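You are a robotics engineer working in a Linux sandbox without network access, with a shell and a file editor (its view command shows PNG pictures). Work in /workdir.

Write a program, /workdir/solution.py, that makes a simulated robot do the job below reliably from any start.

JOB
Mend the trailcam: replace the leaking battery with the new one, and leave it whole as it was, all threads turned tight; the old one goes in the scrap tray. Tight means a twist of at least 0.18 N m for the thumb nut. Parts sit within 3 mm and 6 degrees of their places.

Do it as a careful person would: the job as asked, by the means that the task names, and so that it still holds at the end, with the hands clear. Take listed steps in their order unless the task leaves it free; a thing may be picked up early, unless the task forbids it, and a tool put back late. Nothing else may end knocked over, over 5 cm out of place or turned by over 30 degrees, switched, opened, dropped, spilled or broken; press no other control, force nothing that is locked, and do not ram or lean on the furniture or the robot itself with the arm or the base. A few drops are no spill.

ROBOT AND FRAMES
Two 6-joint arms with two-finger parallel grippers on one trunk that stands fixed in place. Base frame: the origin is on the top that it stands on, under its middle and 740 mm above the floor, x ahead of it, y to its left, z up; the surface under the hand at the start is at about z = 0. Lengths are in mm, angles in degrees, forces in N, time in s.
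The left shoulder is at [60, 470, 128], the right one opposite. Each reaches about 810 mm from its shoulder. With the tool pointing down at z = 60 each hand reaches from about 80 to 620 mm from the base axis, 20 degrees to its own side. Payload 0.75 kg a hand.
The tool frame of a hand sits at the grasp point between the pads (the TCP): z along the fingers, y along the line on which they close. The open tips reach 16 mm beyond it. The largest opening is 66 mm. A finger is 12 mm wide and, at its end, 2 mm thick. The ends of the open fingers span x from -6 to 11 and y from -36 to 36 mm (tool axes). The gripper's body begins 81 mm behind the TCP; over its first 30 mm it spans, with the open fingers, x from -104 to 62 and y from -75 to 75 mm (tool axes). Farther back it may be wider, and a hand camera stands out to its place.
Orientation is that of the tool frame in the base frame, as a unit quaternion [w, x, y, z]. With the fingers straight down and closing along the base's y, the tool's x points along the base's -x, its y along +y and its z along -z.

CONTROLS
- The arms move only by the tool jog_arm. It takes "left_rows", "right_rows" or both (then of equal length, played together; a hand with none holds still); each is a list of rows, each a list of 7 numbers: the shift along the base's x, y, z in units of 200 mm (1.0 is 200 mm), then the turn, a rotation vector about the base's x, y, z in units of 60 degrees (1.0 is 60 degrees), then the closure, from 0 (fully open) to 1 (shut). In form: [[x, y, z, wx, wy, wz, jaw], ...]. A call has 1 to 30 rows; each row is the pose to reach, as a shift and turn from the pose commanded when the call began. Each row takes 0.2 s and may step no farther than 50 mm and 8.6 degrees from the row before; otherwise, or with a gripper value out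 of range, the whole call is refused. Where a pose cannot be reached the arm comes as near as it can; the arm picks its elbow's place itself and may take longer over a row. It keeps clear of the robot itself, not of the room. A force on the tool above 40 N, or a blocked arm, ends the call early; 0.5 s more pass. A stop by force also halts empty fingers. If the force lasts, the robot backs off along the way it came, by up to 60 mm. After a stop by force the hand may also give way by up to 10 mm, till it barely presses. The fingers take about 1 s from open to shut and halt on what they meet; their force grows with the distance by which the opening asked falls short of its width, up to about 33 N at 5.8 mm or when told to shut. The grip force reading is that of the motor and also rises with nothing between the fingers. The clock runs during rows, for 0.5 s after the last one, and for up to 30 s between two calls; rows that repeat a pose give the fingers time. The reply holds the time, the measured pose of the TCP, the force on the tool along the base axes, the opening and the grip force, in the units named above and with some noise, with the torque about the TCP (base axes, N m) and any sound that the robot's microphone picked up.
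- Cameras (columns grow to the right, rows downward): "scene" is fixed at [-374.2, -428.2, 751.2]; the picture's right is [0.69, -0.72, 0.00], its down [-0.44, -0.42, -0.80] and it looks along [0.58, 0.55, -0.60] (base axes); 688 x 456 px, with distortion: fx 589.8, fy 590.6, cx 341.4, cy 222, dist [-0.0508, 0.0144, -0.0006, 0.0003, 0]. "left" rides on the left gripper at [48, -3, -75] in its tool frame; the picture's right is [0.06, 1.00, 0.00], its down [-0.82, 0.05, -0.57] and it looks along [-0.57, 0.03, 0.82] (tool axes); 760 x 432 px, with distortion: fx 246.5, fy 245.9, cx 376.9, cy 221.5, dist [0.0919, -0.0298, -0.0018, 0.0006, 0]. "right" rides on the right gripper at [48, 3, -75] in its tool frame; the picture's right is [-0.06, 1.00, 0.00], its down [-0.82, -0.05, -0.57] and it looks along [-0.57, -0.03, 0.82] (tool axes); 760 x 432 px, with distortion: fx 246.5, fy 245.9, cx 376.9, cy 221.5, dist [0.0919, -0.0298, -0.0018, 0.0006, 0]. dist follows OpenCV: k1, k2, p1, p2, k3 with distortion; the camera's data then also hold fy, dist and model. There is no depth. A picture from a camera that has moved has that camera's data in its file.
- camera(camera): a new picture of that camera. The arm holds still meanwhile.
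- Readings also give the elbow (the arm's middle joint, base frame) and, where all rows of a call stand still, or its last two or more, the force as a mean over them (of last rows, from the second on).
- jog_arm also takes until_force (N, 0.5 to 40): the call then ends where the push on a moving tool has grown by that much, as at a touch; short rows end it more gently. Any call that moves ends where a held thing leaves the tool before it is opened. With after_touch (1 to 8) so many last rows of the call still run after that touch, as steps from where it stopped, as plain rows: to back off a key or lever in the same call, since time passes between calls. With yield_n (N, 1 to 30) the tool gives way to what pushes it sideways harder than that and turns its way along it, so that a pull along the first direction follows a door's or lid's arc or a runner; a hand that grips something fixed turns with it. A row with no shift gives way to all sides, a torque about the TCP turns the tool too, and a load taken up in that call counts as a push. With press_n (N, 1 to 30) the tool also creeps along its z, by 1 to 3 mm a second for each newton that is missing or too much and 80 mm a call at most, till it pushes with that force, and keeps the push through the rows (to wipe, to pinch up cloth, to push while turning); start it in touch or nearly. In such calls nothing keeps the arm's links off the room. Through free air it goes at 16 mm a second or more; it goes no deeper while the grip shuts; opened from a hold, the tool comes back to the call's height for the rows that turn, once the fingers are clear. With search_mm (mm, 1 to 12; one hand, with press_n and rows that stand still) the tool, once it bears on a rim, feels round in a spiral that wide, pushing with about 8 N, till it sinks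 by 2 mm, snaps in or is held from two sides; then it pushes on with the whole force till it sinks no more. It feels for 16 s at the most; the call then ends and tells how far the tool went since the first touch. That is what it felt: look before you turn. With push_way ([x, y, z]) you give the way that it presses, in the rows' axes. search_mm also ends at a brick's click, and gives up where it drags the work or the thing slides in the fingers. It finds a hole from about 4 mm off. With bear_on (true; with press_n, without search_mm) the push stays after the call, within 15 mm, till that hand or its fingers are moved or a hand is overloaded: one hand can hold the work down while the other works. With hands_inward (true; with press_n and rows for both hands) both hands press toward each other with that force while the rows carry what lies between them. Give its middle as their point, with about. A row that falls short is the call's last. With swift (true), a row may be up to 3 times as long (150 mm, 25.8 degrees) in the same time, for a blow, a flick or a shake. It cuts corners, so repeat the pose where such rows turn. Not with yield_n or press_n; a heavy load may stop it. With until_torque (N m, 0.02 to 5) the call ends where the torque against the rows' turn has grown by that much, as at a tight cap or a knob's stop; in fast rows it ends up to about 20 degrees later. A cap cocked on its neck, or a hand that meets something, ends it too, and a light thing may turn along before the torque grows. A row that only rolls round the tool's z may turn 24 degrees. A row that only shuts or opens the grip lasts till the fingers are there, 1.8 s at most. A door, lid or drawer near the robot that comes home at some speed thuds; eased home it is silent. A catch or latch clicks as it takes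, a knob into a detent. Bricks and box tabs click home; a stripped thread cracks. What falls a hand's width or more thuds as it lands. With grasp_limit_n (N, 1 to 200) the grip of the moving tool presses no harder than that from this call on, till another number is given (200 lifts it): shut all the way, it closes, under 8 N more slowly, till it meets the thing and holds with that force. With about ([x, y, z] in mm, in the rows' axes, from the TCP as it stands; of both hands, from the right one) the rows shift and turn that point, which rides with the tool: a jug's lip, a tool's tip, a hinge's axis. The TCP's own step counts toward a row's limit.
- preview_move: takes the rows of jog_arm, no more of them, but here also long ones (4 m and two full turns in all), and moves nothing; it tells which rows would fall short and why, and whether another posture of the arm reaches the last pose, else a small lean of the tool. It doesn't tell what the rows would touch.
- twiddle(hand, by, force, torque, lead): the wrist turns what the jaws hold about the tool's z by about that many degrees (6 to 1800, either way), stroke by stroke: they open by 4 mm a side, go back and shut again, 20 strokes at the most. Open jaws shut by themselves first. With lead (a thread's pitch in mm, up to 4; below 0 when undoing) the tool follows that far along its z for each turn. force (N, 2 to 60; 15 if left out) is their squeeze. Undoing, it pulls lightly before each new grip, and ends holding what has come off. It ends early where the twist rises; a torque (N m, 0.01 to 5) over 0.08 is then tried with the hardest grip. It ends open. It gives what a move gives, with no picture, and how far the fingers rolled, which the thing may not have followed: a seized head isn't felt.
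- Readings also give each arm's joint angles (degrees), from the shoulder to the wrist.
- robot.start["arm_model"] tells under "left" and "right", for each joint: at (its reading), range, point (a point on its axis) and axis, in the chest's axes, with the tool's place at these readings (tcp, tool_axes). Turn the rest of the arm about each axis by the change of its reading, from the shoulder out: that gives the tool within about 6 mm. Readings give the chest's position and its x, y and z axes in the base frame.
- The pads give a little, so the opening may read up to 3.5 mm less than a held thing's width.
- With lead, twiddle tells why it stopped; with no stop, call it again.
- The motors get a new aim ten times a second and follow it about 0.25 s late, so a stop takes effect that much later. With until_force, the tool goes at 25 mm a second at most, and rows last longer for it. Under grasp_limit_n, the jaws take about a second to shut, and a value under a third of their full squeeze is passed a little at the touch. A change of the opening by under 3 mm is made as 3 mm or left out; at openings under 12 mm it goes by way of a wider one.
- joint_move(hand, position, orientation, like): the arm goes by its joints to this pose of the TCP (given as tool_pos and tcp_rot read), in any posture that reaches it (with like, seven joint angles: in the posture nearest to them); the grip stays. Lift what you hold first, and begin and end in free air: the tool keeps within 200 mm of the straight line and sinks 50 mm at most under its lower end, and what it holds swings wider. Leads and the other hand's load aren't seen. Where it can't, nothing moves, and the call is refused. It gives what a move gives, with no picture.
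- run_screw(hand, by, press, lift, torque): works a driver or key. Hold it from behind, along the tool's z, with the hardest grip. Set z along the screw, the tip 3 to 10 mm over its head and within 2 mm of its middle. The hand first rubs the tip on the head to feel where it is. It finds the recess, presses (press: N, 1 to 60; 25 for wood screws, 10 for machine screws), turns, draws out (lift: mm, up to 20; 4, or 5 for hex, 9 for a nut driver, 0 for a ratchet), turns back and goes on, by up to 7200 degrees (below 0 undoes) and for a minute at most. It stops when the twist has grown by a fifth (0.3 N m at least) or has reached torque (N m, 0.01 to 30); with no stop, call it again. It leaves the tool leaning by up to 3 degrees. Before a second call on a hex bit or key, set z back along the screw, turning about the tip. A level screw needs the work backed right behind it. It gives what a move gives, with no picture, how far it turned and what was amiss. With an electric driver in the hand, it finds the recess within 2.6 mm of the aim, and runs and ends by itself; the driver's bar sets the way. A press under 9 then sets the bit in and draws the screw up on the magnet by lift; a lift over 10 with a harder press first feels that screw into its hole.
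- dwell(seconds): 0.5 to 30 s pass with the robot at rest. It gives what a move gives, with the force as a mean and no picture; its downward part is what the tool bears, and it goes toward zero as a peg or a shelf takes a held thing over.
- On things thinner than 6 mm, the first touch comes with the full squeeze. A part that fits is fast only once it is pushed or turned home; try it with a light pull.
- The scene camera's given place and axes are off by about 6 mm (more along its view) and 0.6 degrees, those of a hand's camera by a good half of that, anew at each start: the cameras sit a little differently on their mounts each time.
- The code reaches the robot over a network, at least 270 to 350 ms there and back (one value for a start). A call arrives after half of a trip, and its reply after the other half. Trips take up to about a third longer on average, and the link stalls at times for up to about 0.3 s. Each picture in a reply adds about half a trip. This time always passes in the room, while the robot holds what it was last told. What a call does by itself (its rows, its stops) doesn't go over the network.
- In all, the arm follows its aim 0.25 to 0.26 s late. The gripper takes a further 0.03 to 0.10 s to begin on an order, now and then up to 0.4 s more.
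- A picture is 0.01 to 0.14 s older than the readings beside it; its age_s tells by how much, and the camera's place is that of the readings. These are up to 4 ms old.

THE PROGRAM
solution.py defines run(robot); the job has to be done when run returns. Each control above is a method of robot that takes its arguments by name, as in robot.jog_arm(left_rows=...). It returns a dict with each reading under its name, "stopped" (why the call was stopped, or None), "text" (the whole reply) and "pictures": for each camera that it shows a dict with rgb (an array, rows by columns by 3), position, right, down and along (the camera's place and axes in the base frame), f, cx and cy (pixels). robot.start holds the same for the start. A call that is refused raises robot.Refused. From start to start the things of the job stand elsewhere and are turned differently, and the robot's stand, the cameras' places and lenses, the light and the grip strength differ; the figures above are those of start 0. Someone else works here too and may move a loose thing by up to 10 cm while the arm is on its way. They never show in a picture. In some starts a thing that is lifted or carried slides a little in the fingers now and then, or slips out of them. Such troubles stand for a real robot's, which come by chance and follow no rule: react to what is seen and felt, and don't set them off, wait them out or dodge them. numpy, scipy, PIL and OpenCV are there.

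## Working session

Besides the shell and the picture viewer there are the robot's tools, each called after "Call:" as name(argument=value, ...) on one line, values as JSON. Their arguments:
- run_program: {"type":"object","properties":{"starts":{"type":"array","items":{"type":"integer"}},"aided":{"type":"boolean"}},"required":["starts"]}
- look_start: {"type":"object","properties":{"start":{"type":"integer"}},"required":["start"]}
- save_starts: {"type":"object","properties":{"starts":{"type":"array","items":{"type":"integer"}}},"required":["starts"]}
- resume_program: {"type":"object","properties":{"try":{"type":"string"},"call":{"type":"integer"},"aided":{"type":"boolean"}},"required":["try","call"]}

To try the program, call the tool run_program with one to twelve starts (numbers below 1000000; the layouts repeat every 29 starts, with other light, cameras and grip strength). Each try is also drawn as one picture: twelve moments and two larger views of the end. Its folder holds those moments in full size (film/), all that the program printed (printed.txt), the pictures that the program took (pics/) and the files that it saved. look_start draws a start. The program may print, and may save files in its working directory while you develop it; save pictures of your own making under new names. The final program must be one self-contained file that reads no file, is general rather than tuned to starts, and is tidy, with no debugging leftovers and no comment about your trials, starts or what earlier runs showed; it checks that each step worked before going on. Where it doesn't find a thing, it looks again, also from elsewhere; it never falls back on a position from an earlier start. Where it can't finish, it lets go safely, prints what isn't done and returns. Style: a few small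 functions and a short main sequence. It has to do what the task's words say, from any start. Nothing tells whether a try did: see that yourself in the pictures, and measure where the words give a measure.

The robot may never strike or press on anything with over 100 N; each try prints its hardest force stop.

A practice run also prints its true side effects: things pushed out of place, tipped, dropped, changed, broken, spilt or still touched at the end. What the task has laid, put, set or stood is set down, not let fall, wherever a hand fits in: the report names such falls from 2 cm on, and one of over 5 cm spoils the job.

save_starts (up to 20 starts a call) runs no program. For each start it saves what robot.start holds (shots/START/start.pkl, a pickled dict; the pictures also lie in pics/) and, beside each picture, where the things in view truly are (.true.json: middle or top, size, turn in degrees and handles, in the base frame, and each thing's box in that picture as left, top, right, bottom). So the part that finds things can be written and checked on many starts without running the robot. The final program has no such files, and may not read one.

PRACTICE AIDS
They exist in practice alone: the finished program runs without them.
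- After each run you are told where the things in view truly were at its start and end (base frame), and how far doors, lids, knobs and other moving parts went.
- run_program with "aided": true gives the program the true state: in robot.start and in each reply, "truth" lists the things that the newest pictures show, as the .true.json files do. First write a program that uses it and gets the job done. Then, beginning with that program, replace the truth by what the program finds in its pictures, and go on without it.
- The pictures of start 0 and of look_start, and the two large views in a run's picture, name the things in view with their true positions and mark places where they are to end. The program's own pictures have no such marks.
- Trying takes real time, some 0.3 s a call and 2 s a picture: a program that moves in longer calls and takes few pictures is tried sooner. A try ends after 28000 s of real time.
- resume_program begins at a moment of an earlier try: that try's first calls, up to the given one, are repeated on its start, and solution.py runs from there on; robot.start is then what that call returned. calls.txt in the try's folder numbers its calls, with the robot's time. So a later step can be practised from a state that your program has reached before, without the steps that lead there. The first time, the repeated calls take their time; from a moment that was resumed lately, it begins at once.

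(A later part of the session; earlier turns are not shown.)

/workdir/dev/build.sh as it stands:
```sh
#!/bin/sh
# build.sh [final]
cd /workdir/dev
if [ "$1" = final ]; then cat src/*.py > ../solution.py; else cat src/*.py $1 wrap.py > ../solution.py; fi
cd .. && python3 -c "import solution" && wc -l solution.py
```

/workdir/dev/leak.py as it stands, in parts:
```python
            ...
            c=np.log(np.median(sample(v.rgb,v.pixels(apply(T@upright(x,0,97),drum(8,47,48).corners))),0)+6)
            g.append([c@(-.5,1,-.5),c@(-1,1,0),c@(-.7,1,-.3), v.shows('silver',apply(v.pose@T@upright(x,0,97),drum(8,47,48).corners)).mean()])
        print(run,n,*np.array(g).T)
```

```bash
cd /workdir/dev; cat src/f_job.py; cat wrap.py
```

```text
# ---------------------------------------------------------------- taking and putting

def over(part, pose):
    """The hand's pose with the fingertips a little above the part."""
    return raised(pose, part.height + TIP + 7) @ DOWN


def close_on(arm, part, force=200):
    """Shuts the fingers on the part; a little higher if they meet something wider."""
    for _ in range(3):
        gap = arm.shut(force)
        if gap < part.grip_width + 1.5:
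            break
        arm.open(part.grip_width + 14)
        arm.move(raised(arm.pose, 1.5))
    if not -4 < gap - part.grip_width < 1.5:
        raise Mishap('the fingers did not close on it')


def grasp(arm, part, pose):
    """From above the part: brings the open fingers down round it and shuts them."""
    grip, above = pose @ part.grip, over(part, pose)
    arm.open(part.grip_width + 20)
    arm.move(raised(arm.settle(above, within=0.8), (grip - above)[2, 3]), 6)
    if (arm.pose - grip)[2, 3] > 5.5:
        raise Mishap('the fingers came down on something')
    arm.settle(grip, within=0.8)
    close_on(arm, part)


def lift(arm, part, pose, by):
    """Lifts the gripped part, which is at this pose."""
    arm.load, arm.hold = part, inv(arm.pose) @ pose
    part.pose = part.rise = None
    arm.move(raised(arm.pose, by), 4, 0)


def check_hold(arm):
    """Measures how the load now lies in the fingers."""
    if not arm.holding:
        raise Mishap('it slipped out of the fingers')
    view = arm.look()
    tool = view.pose @ inv(frame(arm.errors[12:15], arm.errors[15:18]) @ arm.mount)
    arm.hold = inv(tool) @ measure(view, arm.load, tool @ arm.hold, [1.5, 0.5, 3, 0.5, 1.5, 0.5], (0, 4, 8))


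def let_go(arm, part, play=14):
    """Opens the fingers and lifts them clear of the part."""
    arm.load = None
    arm.open(part.grip_width + play)
    arm.move(raised(arm.pose, part.height - part.grip_height + TIP + 10), 6)


def pick_up(bench, part, arms):
    """Picks the part up from the table with the first of these arms that can get at it, and returns that arm."""
    for arm in arms:
        bench.use(arm).open()
        pose = hover(bench, arm, part)
        if pose is not None:
            arm.travel(raised(over(part, pose), 5))
            if arm.look().likeness(part, pose) < 0.2:
                raise Mishap('it has been moved')
            grasp(arm, part, pose)
            lift(arm, part, pose, 40)
            check_hold(arm)
            return arm
    raise Failed(f'no hand can get at the {part.name}')


def take(bench, part):
    """Takes the part from wherever it is, and returns the arm that holds it."""
    if part.rise is None:
        return pick_up(bench, part, bench.arms)
    arm = bench.use(bench.arms[0])
    if part in bench.nuts:
        pose = unscrew(bench, arm, part)
    else:
        pose = raised(bench.seat(part), part.rise)
        arm.travel(raised(over(part, pose), 5))
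        grasp(arm, part, pose)
    lift(arm, part, pose, part.entry - part.rise + 8)
    return arm


def set_down(bench, arm, pose):
    """Stands the load at this pose, feeling for what bears it."""
    part = arm.load
    arm.travel(raised(pose @ part.grip, 40))
    check_hold(arm)
    goal = pose @ inv(arm.hold)
    arm.move(raised(goal, 9), 8)
    arm.lower(goal, 8)
    arm.move(arm.pose, press=0)
    there = arm.pose @ arm.hold
    bench.note_place(part, upright(*there[:2, 3], 0, heading(there[:, 0])))
    let_go(arm, part)


def put_aside(bench, arm, takers):
    """Stands the load on a free place that these arms can reach."""
    pose = bench.free_spot(arm.load, takers)
    set_down(bench, arm, turned_for(arm, arm.load, pose, bench.tops(arm.load))[0])


def hand_over(bench, giver):
    """Passes the load to the other arm by way of the table, and returns that arm."""
    part = giver.load
    put_aside(bench, giver, bench.arms)
    return pick_up(bench, part, [arm for arm in bench.arms if arm is not giver])


def insert(arm, seat):
    """Lowers the load onto its seat. Where it is held up, it is lifted a little and tried at the likeliest place left."""
    part = arm.load
    arm.travel(raised(seat @ part.grip, part.entry + 14))
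    check_hold(arm)
    offsets = np.stack(np.meshgrid(*[np.arange(-5, 5.1, 0.2)] * 2, 0), -1).reshape(-1, 3)
    chance, left = 1 / (1 + norm(offsets / (1.5, 1, 1)) ** 3), part.entry + 1
    for _ in range(20):
        offset, before = offsets[chance.argmax()], left
        goal = arm.settle(seat @ frame(offset + Z * (left + 3)) @ inv(arm.hold), part.grip_height)
        left = arm.lower(raised(goal, -left - 3), 9)
        if left < part.home:
            return
        reached = (inv(seat) @ arm.pose @ arm.hold)[:3, 3] * (1, 1, 0)
        for tried in (offset, reached):
            chance *= 1 - 0.7 * np.exp(-norm(offsets - tried) ** 2 / 0.8)
        if left < before - 4:
            chance /= 1 + norm((offsets - reached) / 1.8) ** 4
        arm.move(raised(arm.pose, 3), 3, 0)
    raise Mishap('it does not go in')


def feel(bench, arm, part, start=0):
    """Feels with the shut fingertips, from so far above, whether and how high the part sits on its place."""
    top = raised(bench.seat(part), part.height + TIP) @ DOWN
    arm.travel(raised(top, start + 12))
    arm.shut()
    left = arm.lower(raised(arm.settle(raised(top, start + 6), within=1.5), -start - 6), 8)
    arm.move(raised(top, left + 15), 8, 0)
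    part.rise = None if left < -3.5 else 0 if left < 2.3 else left


# ---------------------------------------------------------------- threads

PITCH, THREAD_LENGTH, STROKE = 1.0, 6.0, 300
TWIST_AIM, TWIST_LEAST = 0.29, 0.23  # N m; the job asks for 0.18


def nut_pose(bench, arm, nut, rise, roll):
    """The nut's pose on its stud, turned to suit a wrist at this roll."""
    return arm.facing(apply(bench.seat(nut), Z * rise), roll) @ DOWN


def comes_up(arm):
    """Whether what the hand holds follows a light pull."""
    held = arm.pose
    arm.move(raised(held, 3), press=-6)
    free = (arm.pose - held)[2, 3] > 2.2
    arm.move(arm.pose if free else held, press=0)
    return free


def regrip(arm, nut, pose, force=200):
    arm.open(nut.width + 12)
    arm.roll(arm.solve(pose @ nut.grip)[5] - arm.joints[5])
    arm.settle(pose @ nut.grip, within=0.8)
    close_on(arm, nut, force)


def unscrew(bench, arm, nut):
    """Turns the nut off its thread, stroke by stroke. Returns its pose in the hand."""
    pose = nut_pose(bench, arm, nut, nut.rise, STROKE / 2)
    arm.travel(raised(over(nut, pose), 5))
    grasp(arm, nut, pose)
    for _ in range(16):
        hold = inv(arm.pose) @ pose
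        arm.roll(-STROKE)
        nut.rise = min(nut.rise + PITCH * STROKE / 360, THREAD_LENGTH)
        if comes_up(arm):
            return arm.pose @ hold
        pose = nut_pose(bench, arm, nut, nut.rise, STROKE / 2)
        regrip(arm, nut, pose)
    raise Mishap('it does not come off')


def tighten(arm, friction):
    """Turns the gripped nut on in small steps up to the twist aimed at. Returns the greatest twist that it bore."""
    twist = 0
    for step in range(45):
        arm.roll(1.5, rest=6)
        twist = max(twist, arm.read('ft_torque')[2] - friction)
        if twist > TWIST_AIM or (step > 5 and twist < 0.07):
            break
    return twist


def screw_on(bench, arm, nut):
    """Runs the nut, which the hand holds on its stud, down with a light grip, and then tightens it."""
    arm.move(arm.pose, press=4)
    arm.roll(STROKE, rest=6, until_torque=0.14)
    friction = [arm.read('ft_torque')[2]]
    if comes_up(arm):
        raise Mishap('it did not catch its thread')
    arm.load, nut.rise = None, THREAD_LENGTH - PITCH
    for stroke in range(14):
        regrip(arm, nut, nut_pose(bench, arm, nut, 1, -STROKE / 2), 20)
        seated = arm.roll(STROKE, rest=6, until_torque=0.14)
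        friction.append(arm.read('ft_torque')[2])
        nut.rise = max(nut.rise - PITCH * STROKE / 360, 0)
        if seated or stroke > 8:
            arm.move(arm.pose, press=0)
            regrip(arm, nut, nut_pose(bench, arm, nut, 1, -60))
            if tighten(arm, max(np.median(friction), 0)) > TWIST_LEAST:
                let_go(arm, nut)
                return arm.reset_aim()
    raise Mishap('it does not get tight')


# ---------------------------------------------------------------- the job

def prepare(bench, _):
    """Finds the things, and gives the work to the arm that is nearer to the trailcam."""
    for arm in bench.arms:
        arm.reset_aim()
    withdraw(bench.arms[1])
    bench.use(bench.arms[0])
    for thing in (bench.tray, bench.new_cell):
        if thing.pose is None:
            search(bench, thing)
    pose = bench.trailcam.pose
    bench.arms.sort(key=lambda arm: norm((arm.shoulder - pose)[:2, 3]))
    if pose[:3, 0] @ (bench.arms[0].shoulder - pose)[:3, 3] < 0:
        bench.trailcam.pose = pose @ upright(0, 0, 0, 180)


def remove(bench, part):
    if part.rise is None:
        return search(bench, part)
    arm = take(bench, part)
    put_aside(bench, arm, [arm])


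def scrap(bench, cell):
    if cell.rise == 0:
        check_leak(bench)
    arm = take(bench, cell)
    pose = hover(bench, arm, bench.tray)
    if pose is None:
        arm = hand_over(bench, arm)
        pose = hover(bench, arm, bench.tray)
    if pose is None:
        raise Failed('no hand can get at the scrap tray')
    set_down(bench, arm, raised(pose, TRAY_FLOOR))
    arm.open()
    arm.travel(arm.drawn_in(raised(arm.pose, 75) @ frame(X * 20)))
    stands, cell.pose = cell.pose, None
    if not spot(bench, bench.tray, [arm.look()]):
        search(bench, bench.tray)
    cell.pose = stands
    if distance(bench.tray, bench.tray.pose, stands[:3, 3]) > -cell.width / 2:
        raise Mishap('it is not in the tray')


def fit(bench, part):
    arm = take(bench, part)
    if arm is not bench.arms[0]:
        arm = hand_over(bench, arm)
    if part in bench.nuts:
        insert(arm, nut_pose(bench, arm, part, 0, -STROKE / 2))
        screw_on(bench, arm, part)
    else:
        insert(arm, bench.seat(part))
        arm.move(arm.pose, press=0)
        part.rise = 0
        let_go(arm, part, 4 if part.round else 14)  # rails run close beside the batteries
    feel(bench, arm, part)
    if part.rise != 0:
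        raise Mishap('it does not sit in its place')


def recover(bench):
    """After a mishap: lifts the hand clear, stands what it still holds on the table, and finds what it has lost."""
    arm, part = bench.arm, bench.arm.load
    if arm.holding:
        last = None
    else:
        last, arm.load = part and arm.pose @ arm.hold, None
        arm.open(arm.read('finger_gap') + 5)
    arm.move(arm.drawn_in(raised(arm.pose, 60)), 4, 0)
    arm.reset_aim()
    if arm.load:
        put_aside(bench, arm, [arm])
    elif part:
        if norm((last - bench.seat(part))[:2, 3]) < 8:
            feel(bench, arm, part, part.entry)
        if part.rise is None:
            part.pose = upright(*last[:2, 3], 0, heading(last[:, 0]))


def attempt(bench, step, part):
    """Does a step, beginning it anew after a mishap."""
    for tried in range(5):
        try:
            if tried:
                recover(bench)
            return step(bench, part)
        except (Mishap, bench.robot.Refused) as mishap:
            print(f'{step.__name__} {part.name}: {mishap}')
    raise Failed(f'the {part.name} could not be handled')


def stand_clear(bench):
    """Lets go of what is still held, on the table if that can be done, and takes the hand away."""
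    try:
        if bench.arm.load:
            recover(bench)
    except (Failed, bench.robot.Refused) as trouble:
        print(f'Could not set the part down: {trouble}')
    bench.arm.open(bench.arm.read('finger_gap') + 5)
    withdraw(bench.arm)


def run(robot):
    bench = Bench(robot)
    outer = [*bench.nuts, bench.cover, bench.bar]
    steps = [(prepare, bench.trailcam), *((remove, part) for part in outer),
             (scrap, bench.cells[1]), (fit, bench.new_cell), *((fit, part) for part in reversed(outer))]
    try:
        while steps:
            attempt(bench, *steps[0])
            steps.pop(0)
        print('The trailcam is mended.')
    except Failed as trouble:
        print(f'Stopped, as {trouble}. Not done:', ', '.join(f'{step.__name__} {part.name}' for step, part in steps))
    stand_clear(bench)


# ================================================================ DEV LOGGING (not in the final file)
import pickle as _pk, traceback as _tb, time as _time, sys as _sys
_LOG, _OUT, _N = [], [], [0]
np.set_printoptions(precision=2, suppress=True, linewidth=200)
def dbg(*a): _OUT.append('      # ' + ' '.join(map(str, a)))
def P(T): return None if T is None else f'{T[:3,3].round(1)} yaw {heading(T[:3,0]):.1f} z {T[:3,2].round(3)}'
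class _Robot:
    def __init__(s, r):
        s.r = r; s.start = r.start; s.Refused = r.Refused; s.tr = {}; s.old = []
        if '_REPLAY' in globals():
            s.old = _pk.load(open(f'/workdir/runs/{_REPLAY[0]}/log.pkl', 'rb'))[0][:_REPLAY[1] + 1]; s.start = s.old.pop(0)[4]
        _LOG.append((0, 'start', 'start', {}, {k: v for k, v in s.start.items() if k != 'pictures'}))
    def _do(s, name, tag, kw):
        if not s.old: return getattr(s.r, name)(**kw)
        n, t, nm, k, r = s.old.pop(0)
        if nm != name or t.split('/')[-1] != tag.split('/')[-1]: raise RuntimeError(f'replay diverged at {n}: {t} {nm} vs {tag} {name}')
        for p in (r.get('pictures') or {}).values(): p['rgb'] = cv2.imdecode(p['rgb'], 1)
        return r
    def __getattr__(s, name):
        def call(**kw):
            f = _sys._getframe(1); st = []
            while f and f.f_code.co_name not in ('run',):
                if not f.f_code.co_name.startswith(('_', '<', 'send', 'attempt')): st.append(f.f_code.co_name)
                f = f.f_back
            tag = '/'.join(st[::-1][-5:])
            try: r = s._do(name, tag, kw)
            except s.Refused as e:
                _OUT.append(f'REFUSED {tag} {name} {e} {str(kw)[:600]}'); raise
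            _N[0] += 1
            side = kw.get('hand') or kw.get('camera') or ('left' if 'left_rows' in kw else 'right')
            _LOG.append((_N[0], tag, name, kw, {k: v for k, v in r.items() if k != 'pictures' or name == 'camera'}))
            if name == 'camera': _OUT.append(f'{_N[0]} {tag} PICTURE {side}')
            else:
                g = lambda k: r[f'{side}_{k}']
                extra = {k: v for k, v in r.items() if not k.startswith(('left', 'right', 'chest')) and k not in ('text', 'pictures', 'truth', 'time') and v}
                _OUT.append(f"{_N[0]} {tag} t={r['time']} {side[0]} p={g('tool_pos')} j7={g('joint angles')[6]} F={g('contact_force')} Tz={g('ft_torque')[2]} gap={g('finger_gap')}/{g('grip_force')} {extra or ''}")
            now = {(t['name'], str(t.get('centre', t.get('top'))), t.get('yaw'), t.get('tilt')) for t in r.get('truth') or []}
            for k in sorted(now - set(s.tr), key=str): _OUT.append(f'      T {k}')
            s.tr.update(dict.fromkeys(now))
            return r
        return call
def _spy(owner, name, say):
    old = getattr(owner, name) if not isinstance(owner, dict) else owner[name]
    def _new(*a, **k):
        r = old(*a, **k); t = say(r, *a, **k)
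        if t is not None: dbg(name, t)
        return r
    owner.__setitem__(name, _new) if isinstance(owner, dict) else setattr(owner, name, _new)
_FITS, _CAL = [], []
def _fit(r, view, outline, to_camera, *a, **k):
    T = to_camera(r[1]); e = outline(T); _FITS.append((getattr(view, 'n', _N[0]), r[0], view.pixels(apply(T, e[:, 0])).astype(np.float32), T))
    if hasattr(view, 'n'): return f'share {r[0]:.2f} n {len(e)}' + (f' x {r[1]}' if len(r[1]) < 10 else '')
def _look(v, arm): v.n = _N[0]; _CAL.append((v.n, arm.side, arm.errors.copy(), arm.doubt.copy(), arm.mount.copy(), v.pose.copy(), np.packbits(v.clear), None if arm.hold is None else arm.hold.copy()))
_spy(View, 'fit', _fit); _spy(Arm, 'look', _look)
_spy(Arm, 'register', lambda r, arm, *a: f'{r} {arm.errors[:18]}')
_spy(Arm, 'move', lambda r, arm, goal, pace=0, press=None: f'to {goal[:3,3].round(1)} err {(arm.pose - goal)[:3,3].round(1)} dq {arm.joints - arm.solve(goal)} press {press and round(press,1)}')
_spy(Arm, 'settle', lambda r, arm, *a, **k: f'bias {arm.bias} slack {arm.slack}')
_spy(Arm, 'lower', lambda r, *a, **k: f'left {r:.1f}')
_spy(globals(), 'sightings', lambda r, v, t, *a, **k: f'{t.name} ' + '; '.join(f'{s:.2f} {p[:2,3].round(0)} {heading(p[:3,0]):.0f}' for s, p in r[:3]))
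_spy(globals(), 'spot', lambda r, b, t, v: f'{t.name} {r} {P(t.pose)}')
_spy(globals(), 'hover', lambda r, b, a, t: f'{a.side} {t.name} {P(r)}')
_spy(globals(), 'feel', lambda r, b, a, t, *k: f'{t.name} rise {t.rise}')
_spy(globals(), 'tighten', lambda r, a, f: f'twist {r:.2f} friction {f:.2f}')
_spy(globals(), 'check_hold', lambda r, a: f'{a.load.name} {(a.load.grip @ a.hold)[:3, 3]} {turn_between(np.eye(4), a.load.grip @ a.hold)}')
_spy(globals(), 'survey', lambda r, b, a: f'{a.side} {P(b.trailcam.pose)} {a.errors[:18]}')
_spy(View, 'likeness', lambda r, v, t, p: f'{t.name} {r:.2f}' if _sys._getframe(2).f_code.co_name == 'pick_up' else None)
def print(*a): _OUT.append('PRINT ' + ' '.join(map(str, a))); _sys.stdout.write(' '.join(map(str, a)) + '\n')
_run = run
def run(robot):
    t = _time.process_time()
    try: _run(_Robot(robot))
    except Exception: print(_tb.format_exc()[-900:])
    finally:
        _OUT.append(f'cpu {_time.process_time() - t:.1f}')
        open('out.txt', 'w').write('\n'.join(_OUT) + '\n')
        for e in _LOG:
            for p in (e[4].get('pictures') or {}).values(): p['rgb'] = cv2.imencode('.png', np.asarray(p['rgb'], np.uint8))[1]
        _pk.dump((_LOG, _FITS, _CAL), open('log.pkl', 'wb'))
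```

```bash
cd /workdir/dev; ./build.sh; sed -i "s/'black'/'grey'/; s/'silver'/'table'/" see.py; grep -n "def maskim" -A8 see.py; ls ../runs | tail -8; cat slides.py
```

```text
1227 solution.py
18:def maskim(v):
19-    im=np.full(v.raw.shape,200,np.uint8)
20-    for k,c in(('table',(230,200,60)),('green',(0,160,0)),('red',(255,0,0)),('grey',(0,0,0)),('table',(150,200,255))): im[v.colours[k]>0]=c
21-    im[v.clear==0]//=2; return im
22-def tile(v,pts=(),s=1,crop=(0,0,760,432),text='',img=None):
23-    l,t,r,b=crop; img=((v.raw/255)**.75*255).astype(np.uint8) if img is None else img
24-    im=cv2.resize(img[t:b,l:r],None,fx=s,fy=s,interpolation=cv2.INTER_CUBIC)
25-    for u in pts:
26-        u=np.round((u-(l,t)+.5)*s-1).astype(int)
011_start2
011_start4
012_start1
012_start2
012_start3
012_start4
012_start5
012_start7
"""lists true events: slides in the hand, things that moved while not held"""
import sys,glob,pickle,numpy as np
np.set_printoptions(precision=1,suppress=True)
for d in sorted(sum([glob.glob(f'/workdir/runs/{a}') for a in sys.argv[1:]],[])):
    LOG=pickle.load(open(d+'/log.pkl','rb'))[0]; last=None; known={}; ev=[]; held_since={}
    for n,tag,name,kw,r in LOG:
        tr=[t for t in r.get('truth') or [] if 'centre' in t]
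        if r.get('stopped') and 'torque grew' not in r['stopped']: ev.append(f"{n} {tag} STOP {r['stopped'][:90]}")
        for k in r:
            if 'sound' in k or 'hear' in k: ev.append(f'{n} {tag} {k} {r[k]}')
        if 'left_tool_pos' not in r: continue
        cur=None
        for s in('left','right'):
            p=np.array(r[s+'_tool_pos'])
            if r[s+'_grip_force']>10 and r[s+'_finger_gap']>5 and tr:
                t=min(tr,key=lambda t:np.linalg.norm(t['centre']-p+(0,0,15)))
                cur=(t['name'],t['centre']-p,t['tilt'],p)
        if cur and last and cur[0]==last[0]:
            dd=cur[1]-last[1]; mv=np.linalg.norm(cur[3]-last[3])
            if abs(dd[2])>1.9+.012*mv or abs(cur[2]-last[2])>2: ev.append(f'{n} {tag} slide {cur[0]} {dd} tilt {last[2]}->{cur[2]} z {cur[3][2]}')
        last=cur
        for t in tr:
            if t['name'] in('battery','thumb nut'): continue
            c=np.array(t['centre']); k=known.get(t['name'])
            if k is not None and np.linalg.norm(c-k[0])>6 and not(cur and cur[0]==t['name']): ev.append(f"{n} {tag} moved {t['name']} {k[0]} (seen {k[1]}) -> {c} tilt {t['tilt']}")
            known[t['name']]=c,n
    print(d[14:],*ev,sep='\n   ')
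```

Call:
run_program(starts=[1,8], aided=true)

```text
start 1: the program ran to its end; ended at 1536 s after 780 calls; force stops 0; side effects: none; picture: runs/013_start1/film.png
truly, at the start (base frame, mm): new battery middle [154.0, 55.0, 25.0], turned -15.0 degrees; top cover middle [290.0, 120.0, 145.0], turned -90.0 degrees; thumb nut middle [290.0, 176.0, 174.0], turned -90.0 degrees; thumb nut middle [290.0, 64.0, 174.0], turned -90.0 degrees; cam scrap top [279.0, 347.0, 4.0], turned -58.0 degrees; leaflet middle [532.0, 450.0, 133.0], turned -77.0 degrees; scrap tray middle [279.0, 347.0, 13.0], turned -58.0 degrees
truly, at the end (base frame, mm): top cover middle [289.0, 121.0, 145.0], turned -90.0 degrees; thumb nut middle [121.0, 140.0, 9.0], turned -36.0 degrees; thumb nut middle [290.0, 64.0, 174.0], turned 103.0 degrees; leaking battery middle [280.0, 363.0, 29.0], turned -27.0 degrees; cam scrap top [279.0, 347.0, 4.0], turned -58.0 degrees; scrap tray middle [279.0, 347.0, 13.0], turned -58.0 degrees
fit new battery: it does not sit in its place
fit new battery: it does not sit in its place
fit new battery: it does not sit in its place
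fit contact bar: it does not sit in its place
fit cover: it does not sit in its place
fit cover: it does not sit in its place
fit thumb nut: row 1 steps farther than a row can; nothing moved
fit thumb nut: row 1 steps farther than a row can; nothing moved
fit thumb nut: row 1 steps farther than a row can; nothing moved
fit thumb nut: row 1 steps farther than a row can; nothing moved
fit thumb nut: row 1 steps farther than a row can; nothing moved
Stopped, as the thumb nut could not be handled. Not done: fit thumb nut, fit thumb nut
ve
    self.send([((pose - origin)[:3, 3], turn_between(origin, pose)) for pose in map(forward, part)])
    ~~~~~~~~~^^^^^^^^^^^^^^^^^^^^^^^^^^^^^^^^^^^^^^^^^^^^^^^^^^^^^^^^^^^^^^^^^^^^^^^^^^^^^^^^^^^^^^^
  File "solution.py", line 488, in send
    self.reply = self.robot.jog_arm(**{f'{self.side}_rows': rows}, **limits)
                 ~~~~~~~~~~~~~~~~~~^^^^^^^^^^^^^^^^^^^^^^^^^^^^^^^^^^^^^^^^^
  File "solution.py", line 1175, in call
    try: r = s._do(name, tag, kw)
             ~~~~~^^^^^^^^^^^^^^^
  File "solution.py", line 1163, in _do
    if not s.old: return getattr(s.r, name)(**kw)
                         ~~~~~~~~~~~~~~~~~~^^^^^^
           ~~~~~~~~~~~~^^
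Refused: row 1 steps farther than a row can; nothing moved

start 8: the program ran to its end; ended at 1287 s after 612 calls; force stops 0; side effects: none; picture: runs/013_start8/film.png
truly, at the start (base frame, mm): new battery middle [143.0, -161.0, 25.0], turned -46.0 degrees; top cover middle [140.0, 70.0, 145.0], turned -90.0 degrees; thumb nut middle [140.0, 126.0, 174.0], turned -90.0 degrees; thumb nut middle [140.0, 14.0, 174.0], turned -90.0 degrees; cam scrap top [83.0, 251.0, 4.0], turned 7.0 degrees; leaflet middle [434.0, 401.0, 133.0], turned -91.0 degrees; mug middle [498.0, -443.0, 48.0], turned -60.0 degrees; scrap tray middle [83.0, 251.0, 13.0], turned 7.0 degrees
truly, at the end (base frame, mm): top cover middle [140.0, 71.0, 145.0], turned -90.0 degrees; thumb nut middle [272.0, 108.0, 9.0], turned -20.0 degrees; thumb nut middle [140.0, 14.0, 174.0], turned 112.0 degrees; leaking battery middle [84.0, 248.0, 29.0], turned -73.0 degrees; cam scrap top [83.0, 251.0, 4.0], turned 7.0 degrees; scrap tray middle [83.0, 251.0, 13.0], turned 7.0 degrees; mug middle [498.0, -443.0, 48.0], turned -60.0 degrees
fit new battery: the fingers came down on something
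fit thumb nut: row 1 steps farther than a row can; nothing moved
fit thumb nut: row 1 steps farther than a row can; nothing moved
fit thumb nut: row 1 steps farther than a row can; nothing moved
fit thumb nut: row 1 steps farther than a row can; nothing moved
fit thumb nut: row 1 steps farther than a row can; nothing moved
Stopped, as the thumb nut could not be handled. Not done: fit thumb nut, fit thumb nut
ve
    self.send([((pose - origin)[:3, 3], turn_between(origin, pose)) for pose in map(forward, part)])
    ~~~~~~~~~^^^^^^^^^^^^^^^^^^^^^^^^^^^^^^^^^^^^^^^^^^^^^^^^^^^^^^^^^^^^^^^^^^^^^^^^^^^^^^^^^^^^^^^
  File "solution.py", line 488, in send
    self.reply = self.robot.jog_arm(**{f'{self.side}_rows': rows}, **limits)
                 ~~~~~~~~~~~~~~~~~~^^^^^^^^^^^^^^^^^^^^^^^^^^^^^^^^^^^^^^^^^
  File "solution.py", line 1175, in call
    try: r = s._do(name, tag, kw)
             ~~~~~^^^^^^^^^^^^^^^
  File "solution.py", line 1163, in _do
    if not s.old: return getattr(s.r, name)(**kw)
                         ~~~~~~~~~~~~~~~~~~^^^^^^
           ~~~~~~~~~~~~^^
Refused: row 1 steps farther than a row can; nothing moved
```

```bash
cd /workdir/dev; sed -i "s/,('table',(150,200,255))//" see.py; cd ../runs; grep -n "# feel\|# lower\|PRINT\|# tighten\|# likeness\|# check_hold\|# survey\|# hover\|# spot\|cpu" 013_start1/out.txt | cut -c1-200
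```

```text
91:      # spot scrap tray True [272.7 349.5   0. ] yaw 122.5 z [0. 0. 1.]
103:      # spot new battery True [148.8  53.    0. ] yaw 0.0 z [0. 0. 1.]
104:      # survey left [285.9 119.8   0. ] yaw 90.4 z [0. 0. 1.] [ 0.    0.    4.07  0.94  0.46  0.    0.2  -1.17  0.5  -0.32  0.65  2.94  0.12 -0.16  0.13  0.02 -0.06  0.05]
237:      # check_hold thumb nut [-0.28 -0.1  -0.76] [-0.1  -0.15 -0.01]
256:      # lower left -0.3
414:      # check_hold thumb nut [-1.86 -0.15 -0.51] [0.01 0.08 0.09]
432:      # lower left -0.8
471:      # check_hold cover [-0.81 -0.07  0.2 ] [-0.03 -0.26  0.01]
487:      # lower left 1.7
528:      # check_hold contact bar [ 0.58  0.17 -1.98] [ 0.25 -0.08  0.13]
540:      # lower left 5.1
590:      # spot scrap tray True [278.3 364.    0. ] yaw -147.5 z [0. 0. 1.]
596:      # spot scrap tray True [275.  365.2   0. ] yaw -142.5 z [0. 0. 1.]
598:      # hover left scrap tray [275.  365.2   0. ] yaw 152.5 z [0. 0. 1.]
606:      # check_hold leaking battery [-0.13  0.19  1.13] [-0.03  0.28  0.03]
625:      # lower left 1.4
638:      # spot scrap tray True [275.7 346.7   0. ] yaw -58.0 z [0. 0. 1.]
648:      # spot new battery True [148.7  52.4   0. ] yaw 0.0 z [0. 0. 1.]
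650:      # hover left new battery [148.9  53.9  -0.6] yaw 100.0 z [0. 0. 1.]
654:      # likeness new battery 0.83
675:      # check_hold new battery [-0.89  0.22  0.43] [-0.05  0.46 -0.  ]
689:      # check_hold new battery [-0.62  0.36  0.88] [ 0.13  0.51 -0.01]
729:      # lower left -0.7
748:      # lower left 2.3
751:      # feel new battery rise 2.325359310853713
752:PRINT fit new battery: it does not sit in its place
783:      # check_hold new battery [-1.07 -0.03 -1.64] [0.31 1.01 0.03]
846:      # lower left 0.7
866:      # lower left 2.3
869:      # feel new battery rise 2.3157978361655864
870:PRINT fit new battery: it does not sit in its place
900:      # check_hold new battery [-0.47 -0.27 -1.15] [0.21 1.03 0.03]
949:      # lower left 0.5
970:      # lower left 2.3
973:      # feel new battery rise 2.324023776577633
974:PRINT fit new battery: it does not sit in its place
1003:      # check_hold new battery [-0.48  0.04 -1.37] [0.12 1.2  0.04]
1055:      # lower left 0.4
1075:      # lower left 2.1
1078:      # feel new battery rise 0
1089:      # spot contact bar True [285.  547.2   0. ] yaw 89.5 z [0. 0. 1.]
1091:      # hover left contact bar [284.5 547.3   2.4] yaw 89.8 z [0. 0. 1.]
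1095:      # likeness contact bar 0.94
1119:      # check_hold contact bar [-0.44  0.07 -0.83] [ 0.39 -1.03 -0.1 ]
1135:      # check_hold contact bar [-0.25  0.16 -0.26] [ 0.38 -1.43 -0.02]
1198:      # lower left 1.5
1221:      # lower left 2.3
1224:      # feel contact bar rise 2.3182237712592553
1225:PRINT fit contact bar: it does not sit in its place
1262:      # check_hold contact bar [ 0.63  0.14 -1.18] [-0.35 -0.45  0.1 ]
1308:      # lower left 1.4
1326:      # lower left 2.1
1329:      # feel contact bar rise 0
1339:      # spot cover True [ 44.7 186.7   0. ] yaw 90.0 z [0. 0. 1.]
1341:      # hover left cover [ 43.6 187.1  -0.1] yaw 90.1 z [0. 0. 1.]
1345:      # likeness cover 0.86
1367:      # check_hold cover [ 0.39 -0.22  1.42] [-0.18 -0.36 -0.21]
1381:      # check_hold cover [ 0.07 -0.09  1.32] [ 0.11 -0.29 -0.24]
1446:      # lower left 0.5
1466:      # lower left 2.3
1469:      # feel cover rise 2.314199535876128
1470:PRINT fit cover: it does not sit in its place
1501:      # check_hold cover [ 0.08 -0.1  -1.17] [-0.01 -0.04  0.24]
1551:      # lower left 0.3
1569:      # lower left 2.5
1573:      # feel cover rise 2.4967095111413755
1574:PRINT fit cover: it does not sit in its place
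1603:      # check_hold cover [-0.03 -0.01 -2.15] [ 0.16 -0.28 -0.13]
1648:      # lower left 0.5
1666:      # lower left 2.2
1669:      # feel cover rise 0
1679:      # spot thumb nut True [114.6 235.9   0. ] yaw 180.0 z [0. 0. 1.]
1681:      # hover left thumb nut [115.3 235.8  -0.4] yaw 99.9 z [0. 0. 1.]
1685:      # likeness thumb nut 0.87
1704:      # check_hold thumb nut [-0.27  0.1  -0.39] [0.17 0.1  0.  ]
1721:      # check_hold thumb nut [-0.43 -0.11 -0.68] [ 0.16  0.12 -0.  ]
1741:      # lower left 10.8
1767:      # lower left 4.6
1865:      # tighten twist 0.33 friction 0.04
1871:PRINT fit thumb nut: row 1 steps farther than a row can; nothing moved
1874:PRINT fit thumb nut: row 1 steps farther than a row can; nothing moved
1877:PRINT fit thumb nut: row 1 steps farther than a row can; nothing moved
1880:PRINT fit thumb nut: row 1 steps farther than a row can; nothing moved
1883:PRINT fit thumb nut: row 1 steps farther than a row can; nothing moved
1884:PRINT Stopped, as the thumb nut could not be handled. Not done: fit thumb nut, fit thumb nut
1889:PRINT ve
1908:cpu 9.2
```

```bash
cd /workdir/runs; n=$(grep -n "REFUSED" 013_start1/out.txt | head -1 | cut -d: -f1); sed -n "$((n-25)),$((n+3))p" 013_start1/out.txt | cut -c1-420
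```

```text
      # move to [286.3  63.8 186. ] err [4.4 0.1 3.3] dq [ 0.41 -0.24 -0.26  0.16 -0.39 -1.29] press None
756 fit/screw_on/regrip/settle/move t=1505.2 l p=[291.1, 59.1, 187.1] j7=64.0 F=[2.3, -6.2, 0.6] Tz=0.0 gap=37.8/0.0 
      # move to [286.3  63.8 186. ] err [ 3.2 -0.9  3.5] dq [ 0.24 -0.26 -0.27  0.11 -0.46 -1.23] press None
757 fit/screw_on/regrip/settle/move t=1506.8 l p=[288.2, 59.8, 185.2] j7=63.8 F=[-0.9, 1.8, -3.4] Tz=0.02 gap=37.8/0.0 
      # move to [286.3  63.8 186. ] err [ 0.3 -0.1  1.7] dq [-0.01 -0.19 -0.02  0.07 -0.11 -0.9 ] press None
758 fit/screw_on/regrip/settle/move t=1508.4 l p=[288.9, 59.3, 186.3] j7=63.5 F=[1.1, -0.8, -2.1] Tz=-0.05 gap=37.8/0.0 
      # move to [286.3  63.8 186. ] err [ 1.  -0.6  2.7] dq [ 0.07 -0.29 -0.07  0.01 -0.32 -0.72] press None
759 fit/screw_on/regrip/settle/move t=1510.0 l p=[288.6, 59.8, 186.5] j7=63.3 F=[-0.7, 1.1, -1.8] Tz=-0.02 gap=37.8/0.0 
      # move to [286.3  63.8 186. ] err [ 0.7 -0.2  3. ] dq [ 0.06 -0.23 -0.21  0.01  0.02 -0.49] press None
760 fit/screw_on/regrip/settle/move t=1511.6 l p=[288.8, 59.1, 186.5] j7=63.1 F=[1.4, -2.9, -0.9] Tz=-0.04 gap=37.8/0.1 
      # move to [286.3  63.8 186. ] err [ 0.9 -0.8  2.9] dq [ 0.05 -0.27 -0.15  0.   -0.27 -0.28] press None
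761 fit/screw_on/regrip/settle/move t=1513.2 l p=[288.2, 60.2, 185.2] j7=63.1 F=[-0.7, 1.6, -1.3] Tz=-0.01 gap=37.8/0.1 
      # move to [286.3  63.8 186. ] err [0.3 0.3 1.7] dq [ 0.07 -0.23  0.03 -0.04 -0.07 -0.26] press None
      # settle bias [-0.4   0.64  0.12 -0.13  0.58  1.23] slack [0.22 1.01 0.37 0.09 0.51 0.45]
762 fit/screw_on/regrip/close_on/shut t=1514.5 l p=[288.6, 60.2, 185.3] j7=63.2 F=[1.3, -5.9, 2.7] Tz=0.08 gap=25.1/33.3 
763 fit/screw_on/tighten/roll t=1516.7 l p=[288.6, 60.2, 185.3] j7=62.9 F=[-4.8, 6.0, -1.1] Tz=0.24 gap=25.1/33.6 
764 fit/screw_on/tighten/roll t=1518.9 l p=[288.6, 60.2, 185.3] j7=62.3 F=[-0.7, 0.7, 0.6] Tz=0.29 gap=25.1/32.6 
      T ('thumb nut', '[290.0, 64.0, 174.0]', 104.0, 0)
765 fit/screw_on/tighten/roll t=1521.1 l p=[288.6, 60.2, 185.3] j7=61.0 F=[-0.9, -0.4, 0.4] Tz=0.37 gap=25.1/32.5 
      T ('thumb nut', '[290.0, 64.0, 174.0]', 103.0, 0)
      # tighten twist 0.33 friction 0.04
766 fit/screw_on/let_go/open t=1522.5 l p=[288.8, 59.0, 186.1] j7=58.9 F=[-4.5, 7.9, -6.5] Tz=-0.02 gap=40.0/0.0 
767 fit/screw_on/let_go/move t=1524.8 l p=[289.8, 57.9, 211.1] j7=59.2 F=[-3.5, 6.4, -5.3] Tz=0.03 gap=40.0/0.1 
      # move to [287.2  62.8 211.7] err [ 1.1 -1.3  1.8] dq [ 0.04  0.2  -0.65 -0.01  0.2  -0.16] press None
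768 fit/screw_on/reset_aim t=1525.8 l p=[289.6, 57.7, 211.2] j7=59.2 F=[4.6, -8.4, 4.2] Tz=-0.03 gap=40.0/0.1 
REFUSED fit/feel/travel/move jog_arm row 1 steps farther than a row can; nothing moved {'left_rows': [[-0.024780390651865644, 0.0015396019081788382, -0.037613695347543795, 0.026099962180642654, 0.011988989019219248, -0.14440812594202215, 0.3893939393939394], [-0.02785853153118296, 0.005339044203163041, -0.04340931407790862, 0.03362065224327732, 0.010685539037648371, -0.253880957126104, 0.3893939393939394], [-0.030347
PRINT fit thumb nut: row 1 steps farther than a row can; nothing moved
769 recover/open t=1527.4 l p=[289.9, 57.9, 211.2] j7=59.2 F=[2.6, -4.7, 2.1] Tz=-0.04 gap=45.0/0.1 
REFUSED recover/move jog_arm row 1 steps farther than a row can; nothing moved {'left_rows': [[0.01074274140644846, -0.011930620358289446, 0.011473186377558448, -0.016255382896373967, 0.025078209371192543, 1.4193324317302858, 0.31818181818181823], [0.011367695378628894, -0.012999270571473005, 0.023898527022748795, -0.012990796808694782, 0.024294827398250222, 1.419657170937612, 0.31818181818181823], [0.011330761693548
```

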